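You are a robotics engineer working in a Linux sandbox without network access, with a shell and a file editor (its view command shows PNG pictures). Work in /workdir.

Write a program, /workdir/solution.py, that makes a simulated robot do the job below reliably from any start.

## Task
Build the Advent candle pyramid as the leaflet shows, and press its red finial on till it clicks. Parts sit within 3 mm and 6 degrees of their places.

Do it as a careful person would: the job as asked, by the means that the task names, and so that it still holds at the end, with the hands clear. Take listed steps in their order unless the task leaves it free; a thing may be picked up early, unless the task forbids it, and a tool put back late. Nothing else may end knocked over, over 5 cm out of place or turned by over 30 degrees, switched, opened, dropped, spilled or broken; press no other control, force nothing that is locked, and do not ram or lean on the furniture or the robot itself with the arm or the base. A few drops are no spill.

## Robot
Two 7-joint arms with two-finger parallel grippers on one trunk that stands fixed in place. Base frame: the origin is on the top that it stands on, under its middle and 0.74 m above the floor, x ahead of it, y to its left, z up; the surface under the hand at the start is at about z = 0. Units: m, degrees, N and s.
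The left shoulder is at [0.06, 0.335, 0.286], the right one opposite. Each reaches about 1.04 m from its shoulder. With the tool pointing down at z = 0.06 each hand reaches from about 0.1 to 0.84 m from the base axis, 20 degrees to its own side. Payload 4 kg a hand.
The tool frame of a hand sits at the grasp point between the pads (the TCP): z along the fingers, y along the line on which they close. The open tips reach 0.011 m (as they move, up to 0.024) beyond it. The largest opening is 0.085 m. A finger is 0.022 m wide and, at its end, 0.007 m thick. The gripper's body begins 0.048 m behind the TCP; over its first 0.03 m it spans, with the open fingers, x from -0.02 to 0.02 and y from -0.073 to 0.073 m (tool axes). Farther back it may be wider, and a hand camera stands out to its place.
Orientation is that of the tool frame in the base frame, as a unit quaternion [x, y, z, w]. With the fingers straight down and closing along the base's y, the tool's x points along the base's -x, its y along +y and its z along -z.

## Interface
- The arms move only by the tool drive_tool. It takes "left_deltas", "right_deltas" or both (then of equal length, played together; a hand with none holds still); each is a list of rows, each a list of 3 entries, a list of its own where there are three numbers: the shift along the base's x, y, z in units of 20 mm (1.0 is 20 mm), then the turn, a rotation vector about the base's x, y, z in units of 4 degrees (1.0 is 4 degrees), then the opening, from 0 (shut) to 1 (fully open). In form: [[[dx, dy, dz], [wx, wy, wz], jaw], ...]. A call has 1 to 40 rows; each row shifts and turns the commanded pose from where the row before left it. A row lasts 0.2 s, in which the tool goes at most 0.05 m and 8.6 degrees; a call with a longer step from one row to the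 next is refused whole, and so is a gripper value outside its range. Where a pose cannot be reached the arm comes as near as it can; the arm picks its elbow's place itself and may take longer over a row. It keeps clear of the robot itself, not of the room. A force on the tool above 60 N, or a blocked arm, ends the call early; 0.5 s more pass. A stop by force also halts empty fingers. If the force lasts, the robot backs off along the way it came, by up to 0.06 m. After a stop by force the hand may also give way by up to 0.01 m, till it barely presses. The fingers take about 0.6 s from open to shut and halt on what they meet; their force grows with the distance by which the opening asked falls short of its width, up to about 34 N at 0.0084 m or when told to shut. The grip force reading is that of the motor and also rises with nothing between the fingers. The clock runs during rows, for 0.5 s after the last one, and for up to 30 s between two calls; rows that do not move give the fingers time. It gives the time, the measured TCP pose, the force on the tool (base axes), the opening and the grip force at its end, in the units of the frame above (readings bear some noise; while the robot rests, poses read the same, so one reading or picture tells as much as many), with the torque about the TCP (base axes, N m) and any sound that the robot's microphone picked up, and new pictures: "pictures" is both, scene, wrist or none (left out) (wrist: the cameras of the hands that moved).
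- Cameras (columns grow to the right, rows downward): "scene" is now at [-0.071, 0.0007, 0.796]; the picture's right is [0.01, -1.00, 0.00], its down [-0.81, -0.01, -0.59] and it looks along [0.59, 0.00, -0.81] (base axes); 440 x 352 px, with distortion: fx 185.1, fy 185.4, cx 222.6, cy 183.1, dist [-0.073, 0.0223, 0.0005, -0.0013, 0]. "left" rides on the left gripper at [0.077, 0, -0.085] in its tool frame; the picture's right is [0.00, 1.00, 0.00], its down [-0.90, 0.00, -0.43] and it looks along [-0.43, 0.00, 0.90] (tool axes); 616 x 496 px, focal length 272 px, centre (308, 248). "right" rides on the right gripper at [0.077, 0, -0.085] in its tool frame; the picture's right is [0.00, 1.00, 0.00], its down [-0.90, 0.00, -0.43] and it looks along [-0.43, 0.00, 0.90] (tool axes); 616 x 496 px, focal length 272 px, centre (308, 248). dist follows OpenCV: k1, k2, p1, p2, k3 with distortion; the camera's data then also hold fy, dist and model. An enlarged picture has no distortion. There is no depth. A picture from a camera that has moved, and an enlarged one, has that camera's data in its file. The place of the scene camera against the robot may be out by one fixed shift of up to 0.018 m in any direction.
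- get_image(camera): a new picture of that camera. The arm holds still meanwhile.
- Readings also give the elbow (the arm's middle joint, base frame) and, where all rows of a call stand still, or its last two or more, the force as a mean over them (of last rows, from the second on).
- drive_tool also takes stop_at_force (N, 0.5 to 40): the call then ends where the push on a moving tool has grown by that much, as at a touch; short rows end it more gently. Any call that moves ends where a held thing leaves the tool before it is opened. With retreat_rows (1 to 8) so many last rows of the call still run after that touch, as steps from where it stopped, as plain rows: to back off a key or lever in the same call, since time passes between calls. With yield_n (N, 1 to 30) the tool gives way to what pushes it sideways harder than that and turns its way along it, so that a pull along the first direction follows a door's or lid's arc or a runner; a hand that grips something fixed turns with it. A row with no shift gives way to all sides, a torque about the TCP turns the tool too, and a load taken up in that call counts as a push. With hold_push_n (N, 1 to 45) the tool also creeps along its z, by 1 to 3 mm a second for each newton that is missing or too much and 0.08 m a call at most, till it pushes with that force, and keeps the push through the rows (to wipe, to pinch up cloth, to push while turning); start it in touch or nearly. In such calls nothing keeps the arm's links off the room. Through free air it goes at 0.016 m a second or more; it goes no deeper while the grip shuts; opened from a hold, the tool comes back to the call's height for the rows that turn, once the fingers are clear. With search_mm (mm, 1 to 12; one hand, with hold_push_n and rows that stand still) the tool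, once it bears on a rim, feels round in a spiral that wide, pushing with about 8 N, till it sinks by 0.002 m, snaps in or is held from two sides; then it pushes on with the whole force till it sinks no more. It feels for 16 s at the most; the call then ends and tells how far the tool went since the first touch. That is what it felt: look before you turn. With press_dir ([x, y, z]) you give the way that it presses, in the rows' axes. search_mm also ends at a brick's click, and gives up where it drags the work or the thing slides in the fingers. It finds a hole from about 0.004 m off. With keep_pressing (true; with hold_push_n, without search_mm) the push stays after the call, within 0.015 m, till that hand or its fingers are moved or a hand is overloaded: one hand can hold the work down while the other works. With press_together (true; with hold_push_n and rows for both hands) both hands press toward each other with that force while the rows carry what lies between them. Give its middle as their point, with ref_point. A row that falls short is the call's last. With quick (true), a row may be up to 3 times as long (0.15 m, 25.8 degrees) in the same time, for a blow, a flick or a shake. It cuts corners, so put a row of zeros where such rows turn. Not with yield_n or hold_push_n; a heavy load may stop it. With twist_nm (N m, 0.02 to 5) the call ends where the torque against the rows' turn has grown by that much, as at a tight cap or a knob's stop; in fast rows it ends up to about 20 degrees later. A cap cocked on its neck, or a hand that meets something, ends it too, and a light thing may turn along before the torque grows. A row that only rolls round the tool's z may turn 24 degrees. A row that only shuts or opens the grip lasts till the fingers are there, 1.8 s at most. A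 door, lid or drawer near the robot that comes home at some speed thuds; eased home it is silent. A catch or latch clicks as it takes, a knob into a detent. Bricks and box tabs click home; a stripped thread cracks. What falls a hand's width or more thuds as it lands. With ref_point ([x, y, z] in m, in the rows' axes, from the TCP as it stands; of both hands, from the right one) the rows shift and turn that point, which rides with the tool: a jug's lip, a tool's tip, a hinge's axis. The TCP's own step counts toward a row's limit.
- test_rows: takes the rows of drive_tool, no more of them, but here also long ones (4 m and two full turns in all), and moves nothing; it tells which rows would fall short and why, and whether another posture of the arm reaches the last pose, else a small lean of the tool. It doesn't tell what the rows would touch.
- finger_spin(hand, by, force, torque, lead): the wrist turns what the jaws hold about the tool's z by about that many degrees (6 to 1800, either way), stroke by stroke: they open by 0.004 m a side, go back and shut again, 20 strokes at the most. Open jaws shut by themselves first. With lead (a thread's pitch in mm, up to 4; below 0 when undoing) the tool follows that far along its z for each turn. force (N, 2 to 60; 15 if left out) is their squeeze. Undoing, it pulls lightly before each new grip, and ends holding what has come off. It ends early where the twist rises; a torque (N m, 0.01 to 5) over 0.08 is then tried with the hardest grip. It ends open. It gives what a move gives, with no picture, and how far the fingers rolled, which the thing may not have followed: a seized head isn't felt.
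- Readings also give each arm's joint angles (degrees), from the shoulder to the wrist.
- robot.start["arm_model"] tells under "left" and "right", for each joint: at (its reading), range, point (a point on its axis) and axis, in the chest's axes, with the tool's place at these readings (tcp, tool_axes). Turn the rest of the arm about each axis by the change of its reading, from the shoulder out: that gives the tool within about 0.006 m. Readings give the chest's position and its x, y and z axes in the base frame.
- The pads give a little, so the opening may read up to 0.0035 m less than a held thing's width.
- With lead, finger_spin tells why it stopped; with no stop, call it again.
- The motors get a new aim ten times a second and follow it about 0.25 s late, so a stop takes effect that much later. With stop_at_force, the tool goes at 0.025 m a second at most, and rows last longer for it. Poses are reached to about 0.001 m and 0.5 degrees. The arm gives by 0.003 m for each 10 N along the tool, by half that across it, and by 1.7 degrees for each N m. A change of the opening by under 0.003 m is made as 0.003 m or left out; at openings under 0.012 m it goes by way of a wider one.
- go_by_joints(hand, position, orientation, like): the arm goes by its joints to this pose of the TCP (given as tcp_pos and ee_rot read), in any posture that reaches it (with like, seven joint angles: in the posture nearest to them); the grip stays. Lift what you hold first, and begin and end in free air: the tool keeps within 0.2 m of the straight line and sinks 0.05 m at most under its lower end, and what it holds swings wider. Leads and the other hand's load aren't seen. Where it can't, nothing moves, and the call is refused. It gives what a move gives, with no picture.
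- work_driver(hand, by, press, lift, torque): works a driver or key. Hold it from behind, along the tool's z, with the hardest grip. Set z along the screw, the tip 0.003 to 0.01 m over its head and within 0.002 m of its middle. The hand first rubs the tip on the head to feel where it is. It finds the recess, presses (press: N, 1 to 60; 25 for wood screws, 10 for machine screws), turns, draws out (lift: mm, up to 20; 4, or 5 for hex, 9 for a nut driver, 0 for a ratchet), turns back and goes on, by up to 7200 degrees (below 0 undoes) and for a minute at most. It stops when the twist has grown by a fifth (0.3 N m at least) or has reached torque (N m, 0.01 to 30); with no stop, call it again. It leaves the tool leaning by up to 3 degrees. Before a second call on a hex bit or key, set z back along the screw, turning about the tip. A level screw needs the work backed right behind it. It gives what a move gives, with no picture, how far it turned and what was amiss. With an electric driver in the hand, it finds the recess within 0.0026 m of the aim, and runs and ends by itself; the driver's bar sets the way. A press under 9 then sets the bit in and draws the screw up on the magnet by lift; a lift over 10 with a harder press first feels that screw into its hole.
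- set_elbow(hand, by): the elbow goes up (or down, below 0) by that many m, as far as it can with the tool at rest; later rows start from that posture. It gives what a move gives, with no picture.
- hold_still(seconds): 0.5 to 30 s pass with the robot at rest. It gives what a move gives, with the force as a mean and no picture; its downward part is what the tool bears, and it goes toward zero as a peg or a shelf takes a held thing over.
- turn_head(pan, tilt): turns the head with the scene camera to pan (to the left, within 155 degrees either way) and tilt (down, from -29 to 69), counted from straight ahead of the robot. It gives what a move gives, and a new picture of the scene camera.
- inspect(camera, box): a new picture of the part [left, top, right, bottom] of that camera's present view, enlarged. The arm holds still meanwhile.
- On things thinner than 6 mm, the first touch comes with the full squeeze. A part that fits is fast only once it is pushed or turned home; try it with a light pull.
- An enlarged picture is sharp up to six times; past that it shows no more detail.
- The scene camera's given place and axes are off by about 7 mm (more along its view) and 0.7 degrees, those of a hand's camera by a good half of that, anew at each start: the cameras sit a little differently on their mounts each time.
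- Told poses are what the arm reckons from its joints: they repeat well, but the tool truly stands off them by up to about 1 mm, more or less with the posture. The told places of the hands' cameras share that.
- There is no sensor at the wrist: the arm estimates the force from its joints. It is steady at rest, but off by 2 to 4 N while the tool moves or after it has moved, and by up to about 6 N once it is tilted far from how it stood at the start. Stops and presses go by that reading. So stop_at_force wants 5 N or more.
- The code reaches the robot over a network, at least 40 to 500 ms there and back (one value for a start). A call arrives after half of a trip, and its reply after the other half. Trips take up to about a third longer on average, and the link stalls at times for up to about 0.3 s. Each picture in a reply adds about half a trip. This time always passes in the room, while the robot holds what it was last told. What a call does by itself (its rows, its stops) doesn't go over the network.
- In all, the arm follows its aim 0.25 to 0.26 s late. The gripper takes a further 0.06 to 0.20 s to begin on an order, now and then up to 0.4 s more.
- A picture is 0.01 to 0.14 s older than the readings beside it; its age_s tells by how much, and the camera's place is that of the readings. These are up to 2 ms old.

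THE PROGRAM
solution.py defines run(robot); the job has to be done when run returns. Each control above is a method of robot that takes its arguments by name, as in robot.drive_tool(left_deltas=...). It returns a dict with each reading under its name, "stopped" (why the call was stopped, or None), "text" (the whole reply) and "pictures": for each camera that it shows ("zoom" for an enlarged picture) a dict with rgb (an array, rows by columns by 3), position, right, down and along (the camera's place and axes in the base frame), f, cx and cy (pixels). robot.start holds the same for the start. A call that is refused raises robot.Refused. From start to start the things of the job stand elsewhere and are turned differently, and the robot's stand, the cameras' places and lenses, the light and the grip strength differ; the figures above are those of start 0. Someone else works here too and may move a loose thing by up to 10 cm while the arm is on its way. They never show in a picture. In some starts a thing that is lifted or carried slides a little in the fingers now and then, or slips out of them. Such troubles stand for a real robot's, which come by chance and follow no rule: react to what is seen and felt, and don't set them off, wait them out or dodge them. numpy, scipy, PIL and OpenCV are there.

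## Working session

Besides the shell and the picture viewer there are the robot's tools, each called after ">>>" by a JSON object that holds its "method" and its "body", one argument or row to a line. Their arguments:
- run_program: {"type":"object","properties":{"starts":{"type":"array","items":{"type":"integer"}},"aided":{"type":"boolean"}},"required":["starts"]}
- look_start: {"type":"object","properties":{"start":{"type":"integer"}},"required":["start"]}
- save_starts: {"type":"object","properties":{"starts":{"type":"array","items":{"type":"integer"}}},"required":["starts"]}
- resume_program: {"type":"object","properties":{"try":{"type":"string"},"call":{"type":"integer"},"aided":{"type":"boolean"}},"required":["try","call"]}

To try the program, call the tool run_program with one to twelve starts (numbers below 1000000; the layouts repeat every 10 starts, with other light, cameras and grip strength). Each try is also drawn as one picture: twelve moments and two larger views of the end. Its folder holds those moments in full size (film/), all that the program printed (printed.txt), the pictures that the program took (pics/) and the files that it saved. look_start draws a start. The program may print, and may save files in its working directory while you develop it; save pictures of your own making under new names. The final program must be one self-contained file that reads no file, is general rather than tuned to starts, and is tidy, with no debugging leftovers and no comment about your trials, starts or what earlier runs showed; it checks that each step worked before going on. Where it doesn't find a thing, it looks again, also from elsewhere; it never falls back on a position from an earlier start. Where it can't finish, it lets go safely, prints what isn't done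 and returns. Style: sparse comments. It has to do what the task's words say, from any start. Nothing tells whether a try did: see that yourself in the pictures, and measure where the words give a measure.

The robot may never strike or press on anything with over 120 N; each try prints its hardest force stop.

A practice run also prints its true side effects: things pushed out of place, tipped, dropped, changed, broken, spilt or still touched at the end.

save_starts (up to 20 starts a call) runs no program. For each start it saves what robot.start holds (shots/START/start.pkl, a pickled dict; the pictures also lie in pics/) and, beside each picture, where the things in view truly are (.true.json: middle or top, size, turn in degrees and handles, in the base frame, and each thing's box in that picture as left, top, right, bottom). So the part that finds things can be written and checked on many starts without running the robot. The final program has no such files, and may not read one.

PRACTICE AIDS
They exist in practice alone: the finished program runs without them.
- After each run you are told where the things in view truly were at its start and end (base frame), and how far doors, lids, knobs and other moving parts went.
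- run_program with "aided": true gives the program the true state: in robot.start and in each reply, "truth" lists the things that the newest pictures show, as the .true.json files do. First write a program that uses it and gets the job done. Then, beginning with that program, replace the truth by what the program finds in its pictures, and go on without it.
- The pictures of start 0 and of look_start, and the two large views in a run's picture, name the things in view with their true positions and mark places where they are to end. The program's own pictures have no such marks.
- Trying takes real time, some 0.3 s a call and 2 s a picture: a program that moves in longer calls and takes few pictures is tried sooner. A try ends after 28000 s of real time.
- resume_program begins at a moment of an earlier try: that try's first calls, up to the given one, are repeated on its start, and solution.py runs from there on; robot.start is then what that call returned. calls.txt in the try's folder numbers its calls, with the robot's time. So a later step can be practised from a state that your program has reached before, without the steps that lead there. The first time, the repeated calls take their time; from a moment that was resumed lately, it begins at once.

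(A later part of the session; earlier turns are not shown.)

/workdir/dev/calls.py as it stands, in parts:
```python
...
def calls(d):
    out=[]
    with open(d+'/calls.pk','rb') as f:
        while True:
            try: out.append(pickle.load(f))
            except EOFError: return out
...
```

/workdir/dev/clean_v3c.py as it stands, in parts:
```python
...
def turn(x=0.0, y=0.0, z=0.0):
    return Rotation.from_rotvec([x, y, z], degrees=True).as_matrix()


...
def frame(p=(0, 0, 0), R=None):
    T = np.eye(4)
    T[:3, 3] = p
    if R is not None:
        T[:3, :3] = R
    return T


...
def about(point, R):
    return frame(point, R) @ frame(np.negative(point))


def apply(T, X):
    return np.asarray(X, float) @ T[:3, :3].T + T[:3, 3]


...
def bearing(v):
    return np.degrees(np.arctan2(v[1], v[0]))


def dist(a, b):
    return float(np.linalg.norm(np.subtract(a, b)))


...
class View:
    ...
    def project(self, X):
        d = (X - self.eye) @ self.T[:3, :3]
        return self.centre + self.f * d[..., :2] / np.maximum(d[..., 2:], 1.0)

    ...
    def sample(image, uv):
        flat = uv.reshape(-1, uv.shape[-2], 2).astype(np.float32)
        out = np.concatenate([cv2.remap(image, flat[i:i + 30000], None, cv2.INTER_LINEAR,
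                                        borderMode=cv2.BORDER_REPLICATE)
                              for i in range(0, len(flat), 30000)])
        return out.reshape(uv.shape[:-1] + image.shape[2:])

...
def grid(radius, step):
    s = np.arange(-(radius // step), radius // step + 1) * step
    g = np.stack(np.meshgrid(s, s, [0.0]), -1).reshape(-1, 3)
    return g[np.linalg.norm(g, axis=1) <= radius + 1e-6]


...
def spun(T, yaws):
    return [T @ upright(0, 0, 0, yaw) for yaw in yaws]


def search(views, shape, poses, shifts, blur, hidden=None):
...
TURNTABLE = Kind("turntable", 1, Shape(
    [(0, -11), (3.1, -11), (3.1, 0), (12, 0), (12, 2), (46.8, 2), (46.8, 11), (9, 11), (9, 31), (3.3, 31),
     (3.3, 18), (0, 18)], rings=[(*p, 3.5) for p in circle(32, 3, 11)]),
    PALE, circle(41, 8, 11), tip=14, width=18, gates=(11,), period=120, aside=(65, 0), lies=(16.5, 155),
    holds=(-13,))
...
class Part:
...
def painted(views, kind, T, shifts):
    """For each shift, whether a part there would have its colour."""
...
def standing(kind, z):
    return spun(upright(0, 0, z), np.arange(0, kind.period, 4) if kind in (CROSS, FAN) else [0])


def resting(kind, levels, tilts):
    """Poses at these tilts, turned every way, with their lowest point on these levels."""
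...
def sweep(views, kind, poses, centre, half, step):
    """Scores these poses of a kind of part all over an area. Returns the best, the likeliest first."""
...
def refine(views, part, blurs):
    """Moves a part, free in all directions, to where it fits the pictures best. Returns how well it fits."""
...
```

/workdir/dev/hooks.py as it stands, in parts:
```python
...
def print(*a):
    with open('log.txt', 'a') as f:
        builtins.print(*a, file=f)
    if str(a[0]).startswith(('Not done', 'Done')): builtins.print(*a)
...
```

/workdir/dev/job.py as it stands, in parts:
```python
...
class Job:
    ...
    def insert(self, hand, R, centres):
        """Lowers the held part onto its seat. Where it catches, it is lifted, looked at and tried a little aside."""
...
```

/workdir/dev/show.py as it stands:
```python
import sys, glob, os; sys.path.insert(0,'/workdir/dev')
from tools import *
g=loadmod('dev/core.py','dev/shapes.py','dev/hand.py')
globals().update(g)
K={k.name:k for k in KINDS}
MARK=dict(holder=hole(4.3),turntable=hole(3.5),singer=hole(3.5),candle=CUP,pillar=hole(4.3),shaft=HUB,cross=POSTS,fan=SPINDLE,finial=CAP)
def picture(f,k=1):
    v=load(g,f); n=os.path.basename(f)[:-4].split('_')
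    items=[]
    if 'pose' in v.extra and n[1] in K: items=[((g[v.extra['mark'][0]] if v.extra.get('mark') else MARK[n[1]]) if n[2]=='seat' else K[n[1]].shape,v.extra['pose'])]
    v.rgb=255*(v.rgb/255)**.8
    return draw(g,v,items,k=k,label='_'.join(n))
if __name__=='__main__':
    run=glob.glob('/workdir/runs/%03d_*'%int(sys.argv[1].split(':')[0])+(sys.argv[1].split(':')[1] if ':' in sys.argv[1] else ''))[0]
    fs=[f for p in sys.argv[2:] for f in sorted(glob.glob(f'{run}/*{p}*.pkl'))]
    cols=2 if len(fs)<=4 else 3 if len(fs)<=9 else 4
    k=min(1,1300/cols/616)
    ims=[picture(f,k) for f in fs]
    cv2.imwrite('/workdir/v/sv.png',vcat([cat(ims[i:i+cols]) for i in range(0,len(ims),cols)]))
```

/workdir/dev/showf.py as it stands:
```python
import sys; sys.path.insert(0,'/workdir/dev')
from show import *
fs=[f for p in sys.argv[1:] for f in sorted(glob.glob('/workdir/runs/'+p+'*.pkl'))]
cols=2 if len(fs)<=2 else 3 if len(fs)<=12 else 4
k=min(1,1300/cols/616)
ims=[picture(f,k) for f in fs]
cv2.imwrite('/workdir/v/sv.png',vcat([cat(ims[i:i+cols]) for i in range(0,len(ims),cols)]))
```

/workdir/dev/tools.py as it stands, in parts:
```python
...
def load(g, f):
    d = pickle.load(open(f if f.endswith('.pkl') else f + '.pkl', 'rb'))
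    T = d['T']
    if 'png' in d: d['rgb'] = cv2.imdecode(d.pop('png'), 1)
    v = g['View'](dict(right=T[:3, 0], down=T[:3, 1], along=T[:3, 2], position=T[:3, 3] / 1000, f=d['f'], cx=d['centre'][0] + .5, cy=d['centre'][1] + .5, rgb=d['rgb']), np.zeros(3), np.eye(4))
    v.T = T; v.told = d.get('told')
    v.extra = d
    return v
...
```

```bash
cd /workdir; python3 dev/story.py 030 '*' 420 | awk '/^==/{n=0} {n++; if(n<=9) print}'
```

```text
== 030_start500
DROP shaft [492 -142 223]
A singer has been knocked out of its seat.
@sin507 UN-pil closed(0,15) i UN-pil closed(0,15) i UN-pil closed(0,15) i UN-pil closed(0,15) i S ex[494 -70 28] t86 low17 0.43 S ex[511 -27 39] t94 low29 0.29 grips18 closed(0,20) offer0.65 closed(46,17) i OK
== 030_start501
DROP shaft [519 -110 252] @sha466 S ex[583 -190 7.25] t89 low-0.3 0.47 grips10 closed(0,3.5) lay ex[344 -26 6.61] t90 low-0.2 0.43 grips112 closed(0,13) offer0.46 closed(44,7.0) i OK
== 030_start502
SLID
SLID
DROP shaft [488 -164 201]
A singer has been knocked out of its seat.
@sin484 UN-pil closed(0,15) i UN-pil closed(0,15) i UN-pil closed(0,15) i UN-pil closed(0,15) i S ex[500 -79 31] t73 low4.4 0.52 S ex[514 -15 39] t93 low30 0.35 grips0 ex[500 -78 31] t73 low4.3 0.52 grips82 closed(20,8.9) lay ex[517 -15 40] t93 low30 0.36 grips16 closed(0,19) offer0.66 closed(47,17) i OK
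SLID
!the fan slipped out of the fingers
@cro840 OK
== 030_start503
DROP pillar [522 -117 290]
A pillar has been knocked out of its seat.
@pil446 S ex[565 -79 35] t97 low21 0.39 S ex[563 -63 34] t96 low20 0.21 X0.03 X0.03 X0.03 S ex[501 26 86] t0.3 low9.8 0.34 grips8 closed(0,15) !the seat of the pillar is not where it was
@pil509 !the seat of the pillar is not where it was
@pil517 !the seat of the pillar is not where it was
@pil525 !the seat of the pillar is not where it was
@pil533 !the seat of the pillar is not where it was
@pil541 !the seat of the pillar is not where it was
== 030_start504
DROP pillar [403 -178 232] @pil430 S ex[307 -123 7.76] t90 low-0.2 0.67 grips160 closed(0,15) offer0.60 closed(45,15) i OK
DROP finial [542 129 190] @fan591 OK
== 030_start505
DROP turntable [451 -195 233] @tur161 S ex[486 -165 15] t179 low0.2 0.68 grips3 closed(0,6.1) offer0.59 closed(91,17) i OK
SLID
SLID
DROP finial [561 182 158] @fan584 OK
SWUNG
!the finial did not click
stock20 @fin681 OK
!the finial did not click
== 030_start506
DROP cross [475 -73 242]
A singer has been knocked out of its seat.
A singer has been knocked out of its seat.
@sin501 UN-sha closed(0,7.3) i UN-pil UN-pil closed(0,15) i UN-pil closed(0,15) i UN-pil closed(0,15) i S ex[496 -72 43] t168 low25 0.49 S ex[517 33 34] t109 low20 0.34 S ex[521 -101 85] t0.3 low8.9 0.43 S ex[564 -41 56] t1.8 low25 0.53 grips0 ex[521 -101 85] t0.2 low9.3 0.44 grips38 closed(0,15) lay ex[517 33 34] t109 low20 0.38 grips16 closed(20,20) offer0.60 closed(65,17) i i i i i i i i i i i i i i i i i i !the s
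@sin842 i i i i i i i i i i i i i i i i i i !the singer did not go in
@sin967 i i i i i i i i i i i i SWUNG i i i i i i !the singer did not go in
@sin1129 !the seat of the singer is not where it was
@sin1140 !the seat of the singer is not where it was
== 030_start507
DROP turntable [442 -167 207] @tur165 S X0.13 X0.06 X0.11 S X0.03 X0.10 S X0.11 X0.09 X0.11 X0.11 S X0.03 X0.03 X0.03 X0.03 X0.03 S X0.08 S S S
Not done, as the fallen turntable is nowhere to be seen. Still to be set: turntable, singer, singer, singer, candle, candle, candle, candle, pillar, pillar, pillar, pillar, shaft, cross, fan, finial
== 030_start508
DROP fake move 2 [-55 -26] -12 @hol90 closed(0,20) !the seat of the holder is not where it was
@hol110 i OK
DROP fake move 6 [-26 15] -20 @sin211 closed(0,18) !the seat of the singer is not where it was
@sin228 i OK
DROP fake move 13 [43 50] -4 @pil423 closed(0,15) !the seat of the pillar is not where it was
@pil440 i OK
DROP fake move 18 [-30 13] 18 @fan553 [554 drive_tool] heard: thud, thud closed(0,18) !the seat of the fan is not where it was
!the base is not to be seen
== 030_start509
DROP fake move 1 [57 -20] -7 @hol72 !the holder is not where it was
stock20 @hol91 closed(0,20) i OK
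DROP fake move 9 [54 -44] 2 @can284 !the candle is not where it was
stock20 @can304 closed(0,14) i OK
DROP fake move 14 [25 16] 14 @pil418 !the pillar is not where it was
stock20 @pil438 closed(0,15) i OK
DROP fake move 17 [-62 17] 10 @cro507 !the cross is not where it was
stock20 @cro528 closed(0,44) i i i OK
```

```bash
cd /workdir && grep -n "" runs/030_start505/log.txt | sed -n '/DROP finial/,$p' | grep -v "test_rows\|test lean" | cut -c1-210 | head -120
```

```text
286:DROP finial row 6 [561.9 182.1 158.4]
287:   [580 drive_tool] the held thing left the tool
288:Trouble: the finial slipped out of the fingers
289:base left [524.02 -52.1   20.  ] yaw -18.7 score 0.31
290:fan call 584
291: measure fan [523.93 -52.71 162.85] moved [0.5  0.32 0.14] yaw -0.7 score 0.72 share 0.49
292: check fan off [ 0.48 -0.67  0.01] error -0.1 orbit 0
293:finial call 586
294: seek [560.   182.57] 7s 565,213,29:0.59 565,213,29:0.59 468,0,-3:0.27 596,70,204:0.12 606,-5,13:0.12 454,-3,-5:0.11 597,14,22:0.10 579,22,5:0.09
295: examine finial [565.6  214.16  18.04] tilt 178.8 axis [-0.    0.02 -1.  ] low 3.7 [0.51 1.   0.81 1.   0.2  1.   0.83 1.   0.8  1.   0.82 1.  ]
296: clear grips 10
297: chose z -4 play 13 drawback 0 room 30.0
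298: closed yaw 91 lean 0 gap 16.7 [-0.1  1.5 -1.1] off [ 0.11 -0.16 -0.25]
299: offered finial [ 0.24  0.92 -0.28] [ 0.13 -0.   -0.  ] score 0.67 share 0.54
300: closed yaw -184 lean 90 gap 16.7 [ 1.8 -2.   3.1] off [-0.43  0.14  0.03]
301: chose z 2 play 13 drawback 0 room 13.9
302: seat yaw -181 [523.89 -51.86 190.22] moved [-0.03  0.85  0.02] score 0.49 share 0.71
303:SWUNG
304: grip [ 0.39  0.04 31.81] moved [-2.71 -0.13  1.87] [  0.56 -15.27   0.74] score 0.36 share 0.58 gap 16.7 | slid [-2.96 -0.41  1.04] [  2.98 -16.     0.42] 0.50 vs 0.36 share 0
305:   [625 drive_tool] stopped in row 7 (right hand): the force on the tool changed by as much as was asked; the commanded pose now lies on the row's line, as far along as the tool got
306: insert gate 9.3 [-0.19  0.2  12.7 ] -> [ 0.65  1.1  10.62] [1.6 1.8 1.2] True
307: grip [-2.32 -0.09 33.68] moved [0.   0.18 0.  ] [-0.81  0.   -0.  ] score 0.44 share 0.59 gap 16.7 | slid [-0.27 -0.   -2.26] [-0. -5. -0.] 0.46 vs 0.44 share 0
308:   [634 drive_tool] stopped in row 7 (right hand): the force on the tool changed by as much as was asked; the commanded pose now lies on the row's line, as far along as the tool got
309: insert gate 9.3 [ 0.14  0.15 12.53] -> [ 0.41  0.08 10.44] [1.7 0.4 0.8] True
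310: grip [-2.32  0.09 33.68] moved [0.   0.12 0.  ] [-0.48  0.   -0.  ] score 0.45 share 0.63 gap 16.7 | slid [-0.27  0.   -2.26] [ 0. -5. -0.] 0.48 vs 0.45 share 0
311: insert gate 9.3 [ 1.48 -0.06 12.61] -> [ 1.32  0.24 -2.4 ] [ 0.7 -0.3  1.6] False
312: measure finial [525.66 -52.41 190.22] moved [ 1.77 -0.55 -0.  ] yaw 149.3 score 0.14 share 0.32
313: measure finial [524.29 -51.47 190.22] moved [ 0.39  0.38 -0.  ] yaw 149.3 score 0.34 share 0.40
314: check finial off [0.36 1.23 0.02] error 0.0 orbit 0
315: press [-0.36 -0.12  5.28] [0.2 0.2 0.6]
316: press [-0.06 -0.12  3.88] [0.6 0.  1.9]
317: press [-0.16  0.28  2.18] [1.  0.3 2.4]
318: press [-0.26 -0.02  1.08] [0.6 0.7 2.6]
319: press [-0.06  0.08 -0.52] [0.5 0.1 1.6]
320: press [ 0.14  0.28 -2.02] [0.8 0.5 2.5]
321: press [ 0.04  0.28 -3.22] [0.4 1.1 1.6]
322: press [ 0.04  0.38 -5.52] [0.4 0.2 2.4]
323: press [ 0.04  0.18 -6.62] [-0.5  0.4  2.4]
324: press [-0.16  0.28 -8.12] [-0.7  0.6  2.3]
325:Trouble: the finial did not click
326:base right [523.45 -52.04  20.  ] yaw -18.8 score 0.28
327:tray [ 467.25 -309.66   16.  ] yaw -0.9 score 0.61 (149.5, 109.5)
328:tray [465.94 305.89  16.  ] yaw 4.3 score 0.78 (154, 134.5)
329:found 20  | false sin 0.26 sin 0.24 sha 0.24
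330:finial call 681
331: measure finial [524.35 -45.38 190.22] moved [-0.01  5.71 -0.  ] yaw 149.1 score 0.30 share 0.58
332: measure finial [523.73 -52.88 190.22] moved [-0.64 -1.8   0.  ] yaw 149.1 score 0.33 share 0.37
333: check finial off [-0.27 -0.56  0.02] error 0.0 orbit 0
334: press [0.43 0.46 5.48] [-2.6  1.3 -0.8]
335: press [0.23 0.46 3.78] [-2.6  1.2 -1.4]
336: press [0.33 0.46 2.28] [-2.3  1.  -1.2]
337: press [0.13 0.06 0.68] [-2.2  0.6 -1.7]
338: press [ 0.03  0.36 -0.72] [-2.2  0.7 -1.7]
339: press [ 0.23  0.16 -2.22] [-2.3  0.3 -1.1]
340: press [ 0.13  0.16 -3.52] [-2.4  0.6 -0.8]
341: press [-0.07  0.16 -4.82] [-2.3  0.9 -1. ]
342: press [ 0.23 -0.04 -6.52] [-2.2  0.9 -0.9]
343: press [ 0.13  0.26 -7.92] [-2.4  1.  -1.1]
344: press [ 0.03 -0.24 -9.92] [-1.9  1.2 -0.7]
345:Trouble: the finial did not click
346:base left [523.52 -53.15  20.  ] yaw -19.0 score 0.28
347:tray [466.16 305.87  16.  ] yaw 4.3 score 0.77 (154, 134.5)
348:tray [ 467.18 -309.95   16.  ] yaw -0.8 score 0.62 (149.5, 109.5)
349:found 20  | false sin 0.25 sin 0.24 sin 0.20
350:finial call 722
351: measure finial [524.28 -59.2  190.22] moved [ 0.96 -5.28 -0.  ] yaw 149.0 score 0.27 share 0.41
352: measure finial [524.26 -50.67 190.22] moved [0.94 3.25 0.  ] yaw 149.0 score 0.16 share 0.27
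353: measure finial [526.19 -52.45 190.22] moved [ 2.87  1.47 -0.  ] yaw 149.0 score 0.17 share 0.30
354:Trouble: the finial has not stayed in its seat
355:base right [524.62 -51.19  20.  ] yaw -19.1 score 0.28
356:fan call 732
357: measure fan [524.37 -52.11 162.69] moved [ 0.   -0.01 -0.02] yaw -1.2 score 0.68 share 0.43
358: check fan off [ 0.48 -0.68  0.01] error 0.3 orbit 0
359:finial call 734
360: seek [523.32 -53.92] 8s 557,-40,177:0.61 559,-125,7:0.24 422,-82,5:0.23 409,-80,-2:0.20 546,-126,12:0.16 570,-115,187:0.15 538,11,23:0.15 534,-88,-2:0.15
361: examine finial [557.24 -40.1  177.77] tilt 87.0 axis [-0.83 -0.56  0.05] low 168.9 [0.69 1.   0.13 1.   0.7  1.   0.07 1.   0.7  1.   0.06 1.  ]
362: clear grips 0
363: unseat fan [524.37 -52.11 162.71]
364: measure fan [524.17 -52.88 162.7 ] moved [-0.2  -0.77 -0.01] yaw -1.3 score 0.67 share 0.42
365: chose z 15 play 13 drawback 0 room 11.8
366: closed yaw 179 lean 0 gap 16.7 [0.3 1.5 0.9] off [-0.16 -0.21 -0.98]
367: chose z 15 play 13 drawback 0 room 30.0
368: grip [ 0.31 -0.51 38.2 ] moved [-0.   -0.28  0.  ] [-0.1   0.    3.39] score 0.77 share 0.44 gap 16.7 | slid [ 0.65  0.   -1.  ] [-0.02 -1.    4.  ] 0.78 vs 0.77 share 0
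369: insert gate 37 [ 0.09  0.33 40.2 ] -> [ 0.17  0.32 -0.5 ] [-1.9  3.2  4.5] False
```

```bash
cd /workdir && grep -n "" runs/030_start503/log.txt | sed -n '/DROP pillar/,$p' | grep -v "test_rows\|test lean" | cut -c1-200 | head -52; ls runs/030_start503/*.pkl | sed -n '/4[3-9][0-9]_/p;/50[0-9]_/p' | xargs -n1 basename | tr '\n' ' '
```

```text
203:DROP pillar row 14 [ 522.  -117.9  290.9]
204:   [409 drive_tool] the held thing left the tool
205:Trouble: the pillar slipped out of the fingers
206:base right [518.52 -51.36  20.  ] yaw 3.4 score 0.63
207: turn -0.2 moved [-0.49 -0.36 -0.03] by -0.0 score 0.74
208: measure holder [571.46   9.36  19.99] moved [ 0.14  0.41 -0.01] yaw 63.5 score 0.57 share 0.63
209: measure holder [458.95   2.71  19.99] moved [-0.65  0.57 -0.01] yaw 3.5 score 0.60 share 0.65
210: measure holder [ 578.76 -103.53   19.98] moved [ 0.65  0.02 -0.02] yaw 3.5 score 0.60 share 0.61
211: measure holder [ 464.49 -110.15   19.98] moved [-0.56  0.59 -0.02] yaw 3.5 score 0.59 share 0.62
212: measure singer [549.91 -47.41  30.99] moved [-0.41  0.84 -0.01] yaw 4.4 score 0.54 share 0.66
213: measure singer [500.05 -23.08  30.99] moved [-0.91  0.62 -0.  ] yaw 125.1 score 0.70 share 0.71
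214: measure singer [504.43 -77.89  30.98] moved [ 0.04  0.61 -0.02] yaw -117.4 score 0.75 share 0.71
215: measure candle [ 464.85 -110.51   23.92] moved [-0.2   0.71 -0.01] yaw 3.5 score 0.74 share 0.88
216: measure candle [ 578.62 -102.52   23.93] moved [ 0.11  0.98 -0.  ] yaw 3.5 score 0.73 share 0.87
217: measure candle [458.76   2.46  23.92] moved [-0.06  0.68 -0.01] yaw 3.5 score 0.73 share 0.87
218: measure candle [571.26   9.58  23.92] moved [ 0.52  0.5  -0.01] yaw 3.5 score 0.72 share 0.89
219: measure pillar [514.4   17.28  20.03] moved [-0.21  0.92  0.03] yaw -41.5 score 0.66 share 0.73
220: measure pillar [586.76 -45.35  20.  ] moved [0.36 1.45 0.  ] yaw -41.5 score 0.19 share 0.20
221: measure pillar [587.24 -48.23  20.  ] moved [ 0.84 -1.43  0.  ] yaw -41.5 score 0.30 share 0.21
222: measure pillar [582.96 -50.02  20.  ] moved [-3.44 -3.23 -0.  ] yaw -41.5 score 0.33 share 0.18
223:A pillar has been knocked out of its seat.
224: measure pillar [450.45 -53.95  20.03] moved [-0.42  1.23  0.03] yaw -41.5 score 0.70 share 0.73
225:pillar call 446
226: seek [ 521.82 -118.11] 91s 566,-68,36:0.56 591,-42,87:0.36 563,-76,5:0.28 562,-90,28:0.22 560,-92,7:0.15 498,-202,20:0.13 578,-12,23:0.13 434,-198,22:0.12
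227: examine pillar [565.05 -79.3   35.7 ] tilt 97.2 axis [-0.2  -0.97 -0.12] low 21.1 [0.37 1.   0.09 1.   0.38 1.   0.37 1.   0.37 1.   0.39 1.  ]
228: seek [560.  -46.8] 94s 562,-81,13:0.27 563,-71,10:0.26 498,-208,8:0.15 518,-209,9:0.15 536,-211,7:0.15 536,-211,7:0.15 596,-214,8:0.14 423,-203,9:0.12
229: examine pillar [563.63 -63.74  34.42] tilt 96.5 axis [-0.08 -0.99 -0.11] low 20.4 [0.09 1.   0.03 1.   0.21 1.   0.07 1.   0.06 1.   0.06 1.  ]
230: examine pillar [ 482.72 -203.08    8.76] tilt 95.3 axis [ 0.99 -0.05 -0.09] low -4.1 [0.03 1.   0.02 1.   0.03 1.   0.02 1.   0.03 1.   0.03 1.  ]
231: examine pillar [ 510.51 -205.25   10.47] tilt 92.8 axis [-1.    0.07 -0.05] low -0.1 [0.03 1.   0.03 1.   0.03 1.   0.03 1.   0.03 1.   0.03 1.  ]
232: examine pillar [ 525.42 -205.89   10.21] tilt 96.2 axis [ 0.99 -0.06 -0.11] low -3.5 [0.02 1.   0.03 1.   0.03 1.   0.03 1.   0.03 1.   0.03 1.  ]
233: seek [560.  -46.8] 362s 565,-53,34:0.51 564,-53,34:0.51 501,26,86:0.39 501,26,86:0.38 563,-74,27:0.21 559,-45,67:0.20 560,-62,59:0.19 562,-64,48:0.16
234: examine pillar [501.09  26.63  86.3 ] tilt 0.3 axis [0. 0. 1.] low 9.8 [0.34 1.   0.32 1.   0.33 1.   0.33 1.   0.02 1.   0.02 1.  ]
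235: clear grips 8
236: chose z 94 play 13 drawback 0 room 6.0
237: closed yaw 150 lean 0 gap 15.5 [ 0.6  1.6 -0.1] off [ 0.35 -0.54 -0.  ]
238: chose z 94 play 13 drawback 0 room 30.0
239: seat yaw 184 [590.53 -44.3   20.  ] moved [3.73 2.25 0.  ] score 0.12 share 0.20
240:Trouble: the seat of the pillar is not where it was
241:base right [513.43 -40.25  20.  ] yaw 11.5 score 0.59
242: turn -0.6 moved [-0.48  0.3  -0.03] by 119.6 score 0.73
243:pillar call 509
244: chose z 94 play 13 drawback 0 room 30.0
245: seat yaw 176 [582.47 -30.93  20.  ] moved [ 2.18 -4.17  0.  ] score 0.31 share 0.26
246:Trouble: the seat of the pillar is not where it was
247:base right [515.12 -40.13  20.  ] yaw 11.3 score 0.59
248: turn -0.5 moved [-0.27  0.14 -0.03] by 120.1 score 0.73
249:pillar call 517
250: chose z 94 play 13 drawback 0 room 30.0
251: seat yaw 176 [581.94 -31.38  20.  ] moved [ 0.96 -4.39 -0.  ] score 0.29 share 0.32
252:Trouble: the seat of the pillar is not where it was
253:base right [514.27 -40.21  20.  ] yaw 11.2 score 0.59
254: turn -0.4 moved [-0.03 -0.04 -0.04] by 0.1 score 0.75
430_candle_measure.pkl 432_candle_measure.pkl 434_candle_measure.pkl 436_candle_measure.pkl 438_pillar_measure.pkl 440_pillar_measure.pkl 442_pillar_measure.pkl 444_pillar_measure.pkl 446_pillar_measure.pkl 448_pillar_seek.pkl 450_pillar_seek.pkl 456_pillar_examine0.pkl 456_pillar_examine1.pkl 456_pillar_examine2.pkl 458_pillar_seek.pkl 460_pillar_seek.pkl 466_pillar_examine0.pkl 466_pillar_examine1.pkl 466_pillar_examine2.pkl 472_pillar_examine0.pkl 472_pillar_examine1.pkl 472_pillar_examine2.pkl 478_pillar_examine0.pkl 478_pillar_examine1.pkl 478_pillar_examine2.pkl 484_pillar_examine0.pkl 484_pillar_examine1.pkl 484_pillar_examine2.pkl 486_pillar_seek.pkl 488_pillar_seek.pkl 495_pillar_examine0.pkl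 495_pillar_examine1.pkl 495_pillar_examine2.pkl 504_pillar_seat.pkl 508_base.pkl 509_turntable_turn.pkl 
```

```bash
cd /workdir && python3 dev/showf.py 030_start503/440_ 030_start503/444_ 030_start503/446_ 030_start503/448_ 030_start503/486_ 030_start503/488_ 030_start503/495_ && grep "pillar_examine" /dev/null; python3 - <<'E'
import pickle, numpy as np
np.set_printoptions(precision=1,suppress=True,linewidth=200)
f=open('/workdir/runs/030_start503/calls.pk','rb')
while True:
    try: n,name,kw,r=pickle.load(f)
    except EOFError: break
    if 446<=n<=497 and name=='drive_tool':
        h='left' if 'left_deltas' in kw else 'right'
        print(n,h,len(kw[h+'_deltas']),np.array(r[h+'_tcp_pos'])*1000,r[h+'_contact_force'],r['stopped'])
E
```

```text
447 right 9 [ 521.9 -118.2  280.2] [0.5, 0.9, 0.4] None
449 right 15 [ 521.9 -118.4  279.9] [0.4, 0.7, 0.6] None
451 right 8 [566.6 -68.6 146.5] [-0.5, -0.7, 0.0] None
453 right 15 [566.9 -68.6 146.7] [0.3, 0.5, -0.6] None
455 right 15 [566.8 -68.8 146.1] [0.2, -1.0, -0.3] None
457 right 13 [560.1 -46.3 280.3] [0.5, -0.2, -0.8] None
459 right 15 [560.2 -46.7 280.3] [1.9, -0.5, -0.1] None
461 right 8 [561.6 -81.6 123. ] [0.2, 0.2, -0.3] None
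463 right 15 [561.5 -81.6 124. ] [1.4, -1.0, -0.5] None
465 right 15 [561.4 -81.6 124.2] [0.2, 0.0, -0.9] None
467 right 29 [ 497.  -208.1  186.1] [0.6, 0.2, -0.7] None
469 right 16 [ 498.1 -207.5  186. ] [-0.3, 0.3, -0.4] None
471 right 15 [ 498.  -207.4  185.8] [1.5, 0.6, 0.7] None
473 right 30 [ 518.1 -210.4  185.4] [-0.3, 1.6, 0.0] None
475 right 15 [ 518.4 -210.2  185.8] [0.4, 1.1, -0.7] None
477 right 15 [ 518.  -210.7  185.4] [1.6, -0.1, -0.6] None
479 right 29 [ 538.1 -213.4  185.3] [1.3, 1.0, 0.0] None
481 right 15 [ 538.4 -212.   186.1] [1.3, -0.6, -0.7] None
483 right 15 [ 538.3 -211.9  185.7] [-0.6, -1.4, 0.5] None
485 right 8 [561.  -47.3 279.4] [0.4, -0.3, 0.2] None
487 right 35 [561.  -47.4 279.8] [1.4, -0.3, -0.8] None
489 right 31 [ 450.1 -401.3  300.9] [1.4, 0.7, -0.4] None
490 left 33 [500.   25.7 197.1] [1.7, 1.0, 1.4] None
492 left 15 [501.7  26.5 197.7] [0.5, 1.3, -0.3] None
494 left 15 [501.7  26.1 197.4] [0.8, 1.9, -0.9] None
496 left 15 [501.5  26.4 189. ] [1.1, 0.7, 0.4] None
497 left 3 [501.4  26.5 150.4] [-0.8, 1.7, 1.8] None
```

View /workdir/v/sv.png

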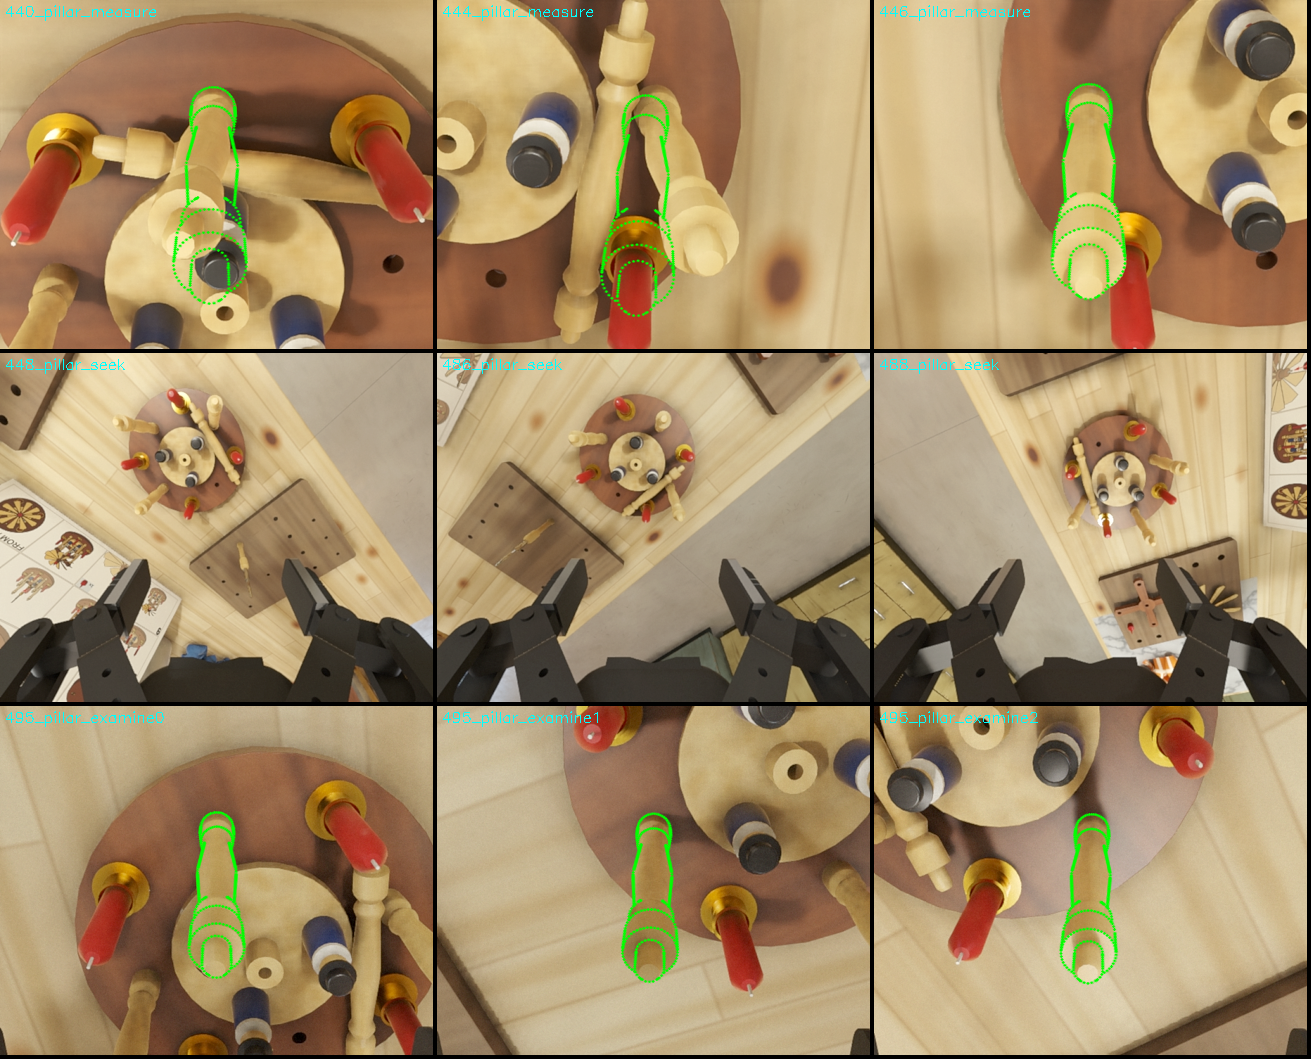

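```bash
cd /workdir && grep -n "" runs/030_start507/log.txt | sed -n '/DROP/,$p' | cut -c1-190 | head -12; ls runs/030_start507/*.pkl | sed -n '/1[6-9][0-9]_/p' | xargs -n1 basename | tr '\n' ' ' | cut -c1-400; echo; grep -n "" runs/030_start506/log.txt | sed -n '/DROP/,$p' | grep -v "test_rows\|test lean\|drive_tool\|chose" | cut -c1-170 | awk 'NR<=4 || (NR>=8 && NR<=16) || (NR>=44 && NR<=68)'; python3 dev/showf.py 030_start507/167_ 030_start507/169_ 030_start507/175_ $(cd runs; ls 030_start506/*singer_seat.pkl | sed -n '4p' | sed 's/.pkl//')
```

```text
64:DROP turntable row 10 [ 442.3 -167.8  207.5]
65:   [153 drive_tool] the held thing left the tool
66:Trouble: the turntable slipped out of the fingers
67:base right [497.09 -17.36  20.  ] yaw 9.2 score 0.70
68: measure holder [543.88  46.38  19.97] moved [ 0.04 -1.28 -0.04] yaw 39.3 score 0.62 share 0.73
69: measure holder [432.    27.52  19.95] moved [ 0.4  -1.87 -0.05] yaw -5.7 score 0.64 share 0.68
70: measure holder [561.17 -65.8   19.95] moved [-0.38 -1.72 -0.05] yaw -5.7 score 0.63 share 0.67
71: measure holder [450.4  -84.19  19.95] moved [ 0.18 -2.04 -0.05] yaw -5.7 score 0.62 share 0.68
72:turntable call 165
73: seek [ 441.87 -168.25] 67s 395,-132,28:0.16 497,-11,0:0.15 401,-140,20:0.12 401,-141,15:0.12 527,-162,18:0.04 447,-50,13:0.03 505,-98,17:0.03 538,-79,1:0.03
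74: examine turntable [ 401.78 -134.54   26.04] tilt 16.3 axis [0.19 0.21 0.96] low -0.3 [0.13 1.   0.05 1.   0.04 1.   0.03 1.   0.05 1.   0.07 1.  ]
75: examine turntable [497.21 -14.93   6.82] tilt 164.3 axis [ 0.02  0.27 -0.96] low -10.5 [0.06 1.   0.02 1.   0.   1.   0.02 1.   0.   1.   0.   1.  ]
161_holder_measure.pkl 163_holder_measure.pkl 165_holder_measure.pkl 167_turntable_seek.pkl 169_turntable_seek.pkl 175_turntable_examine0.pkl 175_turntable_examine1.pkl 175_turntable_examine2.pkl 181_turntable_examine0.pkl 181_turntable_examine1.pkl 181_turntable_examine2.pkl 187_turntable_examine0.pkl 187_turntable_examine1.pkl 187_turntable_examine2.pkl 189_turntable_seek.pkl 191_turntable_seek.

227:DROP cross row 14 [475.2 -73.3 242.7]
229:Trouble: the cross slipped out of the fingers
230:base left [534.09 -34.28  20.  ] yaw -10.8 score 0.48
231: turn 3.7 moved [0.02 0.19 0.01] by 124.0 score 0.39
235: measure holder [466.6  -79.89  20.01] moved [-1.66 -0.58 -0.  ] yaw 4.1 score 0.39 share 0.24
236: measure singer [565.86 -39.64  31.  ] moved [-0.3  -1.76 -0.  ] yaw -7.3 score 0.45 share 0.58
237: measure singer [524.5   -8.08  31.  ] moved [ 2.39 -3.58 -0.  ] yaw 112.3 score 0.22 share 0.19
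238: measure singer [525.17  -5.32  31.  ] moved [ 3.07 -0.82  0.  ] yaw 112.3 score 0.22 share 0.20
239: measure singer [521.83  -9.79  31.  ] moved [-0.27 -5.29  0.  ] yaw 112.3 score 0.28 share 0.18
240:A singer has been knocked out of its seat.
241: measure singer [517.37 -61.25  31.  ] moved [ 1.95 -2.32  0.  ] yaw -127.1 score 0.14 share 0.27
242: measure singer [517.54 -62.95  31.  ] moved [ 2.12 -4.03 -0.  ] yaw -127.1 score -0.01 share 0.16
243: measure singer [519.63 -59.34  31.  ] moved [ 4.21 -0.41  0.  ] yaw -127.1 score 0.07 share 0.21
276: closed yaw -176 lean 0 gap 15.2 [-0.4  0.5 -0.6] off [-0.08  0.39  0.1 ]
278: grip [  0.27  -0.08 118.4 ] moved [0.   0.38 0.  ] [-0.22  0.   -0.  ] score 0.63 share 0.73 gap 15.2 | slid [ 0.   0.  -0.5] [0. 0. 0.] 0.63 vs 0.63 share 0
279: insert gate 11 [-0.13  0.25 14.1 ] -> [ 0.48  0.42 -0.1 ] [-0.7  1.4  7.5] False
280: unseat pillar [547.34  33.06  20.01]
281: measure pillar [547.49  32.78  20.03] moved [ 0.15 -0.28  0.03] yaw 49.1 score 0.64 share 0.69
283: closed yaw -176 lean 0 gap 15.2 [-1.   0.4 -0.4] off [-0.09  0.08 -0.51]
285: grip [  0.56  -0.06 117.79] moved [0.   0.18 0.  ] [-0.13 -0.    0.  ] score 0.62 share 0.78 gap 15.2 | slid [ 0.   0.  -0.5] [0. 0. 0.] 0.62 vs 0.62 share 0
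286: insert gate 11 [ 0.07  0.28 13.91] -> [-0.23 -0.32  0.01] [ 0.7 -0.4  2.8] False
287: seek [474.91 -72.91] 26s 498,-71,33:0.52 498,-71,33:0.51 497,-70,22:0.28 491,-60,34:0.07 509,-61,44:0.07 465,-200,13:0.06 514,-79,38:0.06 465,-202,14:0.05
288: examine cross [496.1  -72.08  43.52] tilt 168.6 axis [ 0.17  0.1  -0.98] low 25.5 [0.48 1.   0.49 1.   0.48 1.   0.49 1.   0.48 1.   0.48 1.  ]
289: seek [515.42 -58.93] 43s 516,32,31:0.42 515,34,24:0.35 548,-67,39:0.29 548,-67,39:0.29 561,-51,12:0.25 499,-142,35:0.13 499,-142,35:0.13 560,-66,-1:0.12
290: examine singer [517.53  33.51  34.07] tilt 109.9 axis [-0.23  0.91 -0.34] low 20.2 [0.34 1.   0.07 1.   0.34 1.   0.33 1.   0.06 1.   0.08 1.  ]
291: seek [ 523.45 -103.95] 89s 521,-101,85:0.45 521,-101,85:0.44 424,-186,0:0.16 571,-186,17:0.11 493,-20,18:0.11 497,-14,26:0.11 496,-4,11:0.11 583,-186,18:0.11
292: examine pillar [ 521.43 -101.25   85.45] tilt 0.3 axis [0. 0. 1.] low 8.9 [0.43 1.   0.41 1.   0.43 1.   0.43 1.   0.02 1.   0.02 1.  ]
293: seek [522.11  -4.5 ] 40s 515,32,25:0.34 548,-67,38:0.28 560,-58,33:0.13 531,-66,27:0.12 531,-66,27:0.12 558,-73,-5:0.10 564,-36,-3:0.08 566,-37,26:0.06
294: examine singer [564.18 -41.37  56.47] tilt 1.8 axis [-0.03 -0.02  1.  ] low 25.9 [0.29 1.   0.07 1.   0.29 1.   0.53 1.   0.05 1.   0.03 1.  ]
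295: clear grips 0
296: examine pillar [ 521.36 -101.31   85.84] tilt 0.2 axis [0. 0. 1.] low 9.3 [0.44 1.   0.42 1.   0.44 1.   0.44 1.   0.02 1.   0.02 1.  ]
297: clear grips 38
299: closed yaw -180 lean 0 gap 15.5 [0.9 1.2 1.2] off [-0.31 -0.01  0.26]
300: lay down [345.     0.   104.53] lean 40
301: examine singer [517.85  33.17  34.29] tilt 109.8 axis [-0.23  0.91 -0.34] low 20.4 [0.38 1.   0.1  1.   0.38 1.   0.37 1.   0.06 1.   0.06 1.  ]
302: clear grips 16
306: closed yaw 104 lean 20 gap 20.1 [-0.9 -1.6 -0.4] off [-0.59 -0.49 -0.16]
307: offered singer [-0.6   0.21  0.94] [ 0.24 -0.03 -0.06] score 0.60 share 0.56
```

View /workdir/v/sv.png

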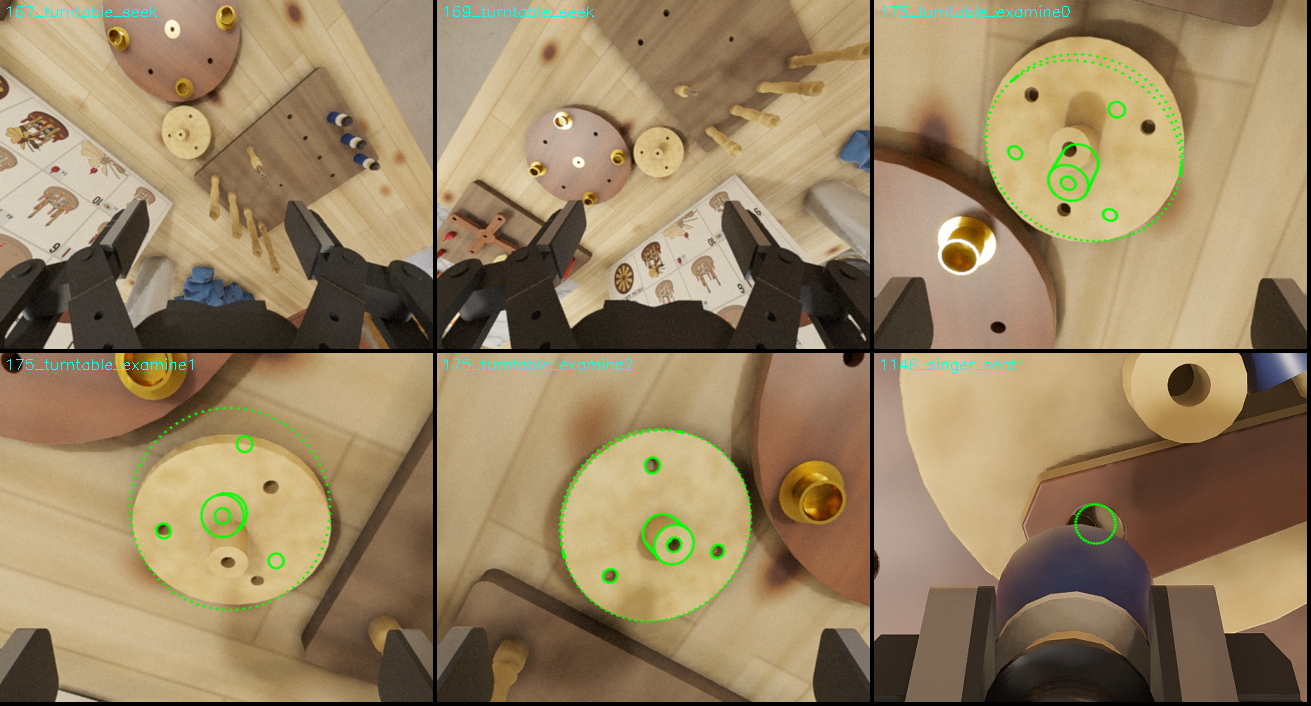

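```bash
cd /workdir && cat dev/t_seek.py | head -40; cat > dev/t_tt.py <<'E'
import sys; sys.path.insert(0,'/workdir/dev')
from t_seek import *
E
```

```text
import sys, glob, os, pickle, time; sys.path.insert(0,'/workdir/dev')
from tools import *
g=loadmod('dev/core.py','dev/shapes.py','dev/hand.py','dev/job.py'); globals().update(g)
K={k.name:k for k in KINDS}
def seek(files, centre, level=20):
    views=[load(g,'runs/'+f) for f in files]; kind=K[files[0].split('_')[2]]
    job=Job.__new__(Job); job.hands=[]; job.parts=[Part(K[n],T) for n,T in views[0].extra['known']]
    levels={0,18,max(18,level)}
    poses=[T for z in levels for T in standing(kind,z)]+resting(kind,levels,kind.lies)
    t=time.time(); S=sweep(views,kind,poses,centre,(150,150),3); sc={id(p):s for s,p in S}
    D=distinct(filter(job.is_loose,(p for s,p in S if s>0.2)),16,[0.5])
    print(len(poses),'%.0fs'%(time.time()-t))
    for p in D: print('%.2f'%sc[id(p)],p.middle.round(),'%.0f'%tilt_of(p.T),'-> %.2f'%refine(views,p,[1.5]),p.middle.round(),'%.0f'%tilt_of(p.T))
if __name__=='__main__': seek(sys.argv[1:3],(float(sys.argv[3]),float(sys.argv[4])))
```

```bash
cd /workdir && cat > dev/t_tt.py <<'E'
import sys; sys.path.insert(0,'/workdir/dev')
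from t_seek import *
np.set_printoptions(precision=2,suppress=True,linewidth=200)
kind=TURNTABLE
views=[load(g,'runs/030_start507/175_turntable_examine%d.pkl'%k) for k in range(3)]
G=views[0].extra['pose']
levels={0,18,20}
poses=[T for z in levels for T in standing(kind,z)]+resting(kind,levels,kind.lies)
S=sweep(views,kind,poses,(398,-135),(0,0),2)
for s,p in S[:8]: print('%.2f'%s,p.middle,p.T[:3,2])
# true-ish: try all
for T in resting(kind,{0},[16.5]):
    T=frame((403,-140,0))@T
    U,s=search(views,kind.shape,[T],grid(10,2),2)
    p=Part(kind,U)
    X=apply(U,kind.spots); lab=np.median(np.concatenate([v.sample(v.lab,v.project(X)[None]) for v in views],1),1)[0]
    print('%.2f'%s,p.middle,U[:3,2],painted(views,kind,U,np.zeros((1,3))),'hue %.0f sat %.2f'%(np.degrees(np.arctan2(lab[2],lab[1])),np.hypot(*lab[1:])/(lab[0]+16)), '-> %.2f'%refine(views,p,(3,2,1)),p.middle,p.T[:3,2])
E
python3 dev/t_tt.py
```

```text
0.40 [ 404.   -143.     26.29] [ 0.25 -0.14  0.96]
0.37 [ 402.   -135.     26.29] [0.14 0.25 0.96]
0.36 [ 398.   -139.     17.85] [-0.21 -0.37 -0.91]
0.35 [ 392.   -139.     26.29] [-0.28  0.    0.96]
0.35 [ 402.   -137.     26.29] [0.25 0.14 0.96]
0.34 [ 404.   -141.     26.29] [0.28 0.   0.96]
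0.33 [ 402.   -145.     26.29] [ 0.14 -0.25  0.96]
0.33 [ 400.   -139.     17.85] [-0.37  0.21 -0.91]
0.34 [ 405.   -140.     26.29] [0.28 0.   0.96] [ True] hue 86 sat 0.40 -> 0.13 [ 401.78 -134.56   25.98] [0.19 0.21 0.96]
0.37 [ 403.   -136.     26.29] [0.25 0.14 0.96] [ True] hue 86 sat 0.41 -> 0.09 [ 401.81 -134.56   25.96] [0.19 0.21 0.96]
0.36 [ 401.   -136.     26.29] [0.14 0.25 0.96] [ True] hue 87 sat 0.38 -> 0.03 [ 399.84 -136.73   24.38] [0.04 0.12 0.99]
0.33 [ 399.   -134.     26.29] [0.   0.28 0.96] [ True] hue 87 sat 0.39 -> 0.03 [ 399.84 -136.61   24.73] [0.04 0.12 0.99]
0.31 [ 397.   -134.     26.29] [-0.14  0.25  0.96] [ True] hue 86 sat 0.41 -> 0.13 [ 401.79 -134.56   25.96] [0.19 0.21 0.96]
0.31 [ 395.   -136.     26.29] [-0.25  0.14  0.96] [ True] hue 87 sat 0.40 -> 0.04 [ 390.68 -140.7    25.63] [-0.38 -0.06  0.92]
0.34 [ 393.   -140.     26.29] [-0.28  0.    0.96] [ True] hue 88 sat 0.40 -> 0.07 [ 389.91 -140.69   26.74] [-0.28 -0.03  0.96]
0.31 [ 395.   -142.     26.29] [-0.25 -0.14  0.96] [ True] hue 87 sat 0.41 -> 0.06 [ 389.97 -140.72   26.37] [-0.29 -0.04  0.96]
0.26 [ 397.   -144.     26.29] [-0.14 -0.25  0.96] [ True] hue 87 sat 0.40 -> 0.10 [ 389.88 -140.72   26.65] [-0.28 -0.03  0.96]
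0.32 [ 401.   -146.     26.29] [-0.   -0.28  0.96] [ True] hue 86 sat 0.41 -> 0.13 [ 401.79 -134.54   26.03] [0.19 0.2  0.96]
0.33 [ 403.   -144.     26.29] [ 0.14 -0.25  0.96] [ True] hue 87 sat 0.40 -> 0.03 [ 400.63 -136.63   24.63] [0.09 0.1  0.99]
0.39 [ 403.   -144.     26.29] [ 0.25 -0.14  0.96] [ True] hue 87 sat 0.40 -> 0.08 [ 403.14 -143.81   25.26] [ 0.23 -0.16  0.96]
```

```bash
cd /workdir && cat > dev/t_tt.py <<'E'
import sys; sys.path.insert(0,'/workdir/dev')
from t_seek import *
np.set_printoptions(precision=2,suppress=True,linewidth=200)
kind=TURNTABLE
for f in sorted(glob.glob('runs/030_start507/*turntable_examine*.pkl')):
    v=load(g,f)
    if dist(v.extra['pose'][:2,3],(400,-138))>20: continue
    poses=[frame((400,-138,0))@T for T in resting(kind,{0},[16.5])]
    U,s=search([v],kind.shape,poses,grid(14,1.5),2)
    U,s=search([v],kind.shape,[about(U[:3,3],turn(z=a))@W for a in range(-15,16,5) for W in spun(U,range(0,120,5))],grid(3,1),1)
    print(f[-30:],'%.2f'%s,U[:3,3],'lean to %.0f'%bearing(U[:3,2]))
E
python3 dev/t_tt.py; grep -n "17[0-9] \|18[0-9] " runs/030_start507/calls.txt | head -8 | cut -c1-100
```

```text
507/175_turntable_examine0.pkl 0.73 [ 399.19 -141.8    11.43] lean to -35
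507/175_turntable_examine1.pkl 0.68 [ 393.9  -140.     11.43] lean to -170
507/175_turntable_examine2.pkl 0.74 [ 398.3  -137.81   11.43] lean to 45
507/187_turntable_examine0.pkl 0.70 [ 394.81 -141.3    11.43] lean to -160
507/187_turntable_examine1.pkl 0.74 [ 397.8  -137.31   11.43] lean to 75
507/187_turntable_examine2.pkl 0.69 [ 399.3  -141.69   11.43] lean to -55
507/203_turntable_examine0.pkl 0.71 [ 396.2  -137.31   11.43] lean to 115
507/203_turntable_examine1.pkl 0.71 [ 400.1  -141.     11.43] lean to -5
507/203_turntable_examine2.pkl 0.72 [ 394.81 -142.3    11.43] lean to -140
507/215_turntable_examine0.pkl 0.77 [ 396.2  -143.19   11.43] lean to -115
507/215_turntable_examine1.pkl 0.74 [ 395.7  -137.31   11.43] lean to 125
507/215_turntable_examine2.pkl 0.69 [ 399.6  -140.     11.43] lean to -10
507/221_turntable_examine0.pkl 0.74 [ 394.81 -141.8    11.43] lean to -155
507/221_turntable_examine1.pkl 0.76 [ 398.5  -137.4    11.43] lean to 80
507/221_turntable_examine2.pkl 0.69 [ 398.3  -142.69   11.43] lean to -50
507/227_turntable_examine0.pkl 0.68 [ 393.9  -139.5    11.43] lean to 175
507/227_turntable_examine1.pkl 0.78 [ 399.3  -137.81   11.43] lean to 45
507/227_turntable_examine2.pkl 0.70 [ 397.   -142.6    11.43] lean to -80
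507/233_turntable_examine0.pkl 0.73 [ 396.5  -136.9    11.43] lean to 105
507/233_turntable_examine1.pkl 0.74 [ 399.69 -141.8    11.43] lean to -20
507/233_turntable_examine2.pkl 0.71 [ 394.81 -141.3    11.43] lean to -150
507/279_turntable_examine0.pkl 0.70 [ 397.7  -136.31   11.43] lean to 105
507/279_turntable_examine1.pkl 0.77 [ 399.19 -141.8    11.43] lean to -30
507/279_turntable_examine2.pkl 0.69 [ 393.31 -140.3    11.43] lean to -150
170:170 329.0 s drive_tool
171:171 329.3 s inspect
172:172 333.2 s drive_tool
173:173 333.4 s inspect
174:174 337.2 s drive_tool
175:175 337.4 s inspect
176:176 370.1 s drive_tool
177:177 370.3 s inspect
```

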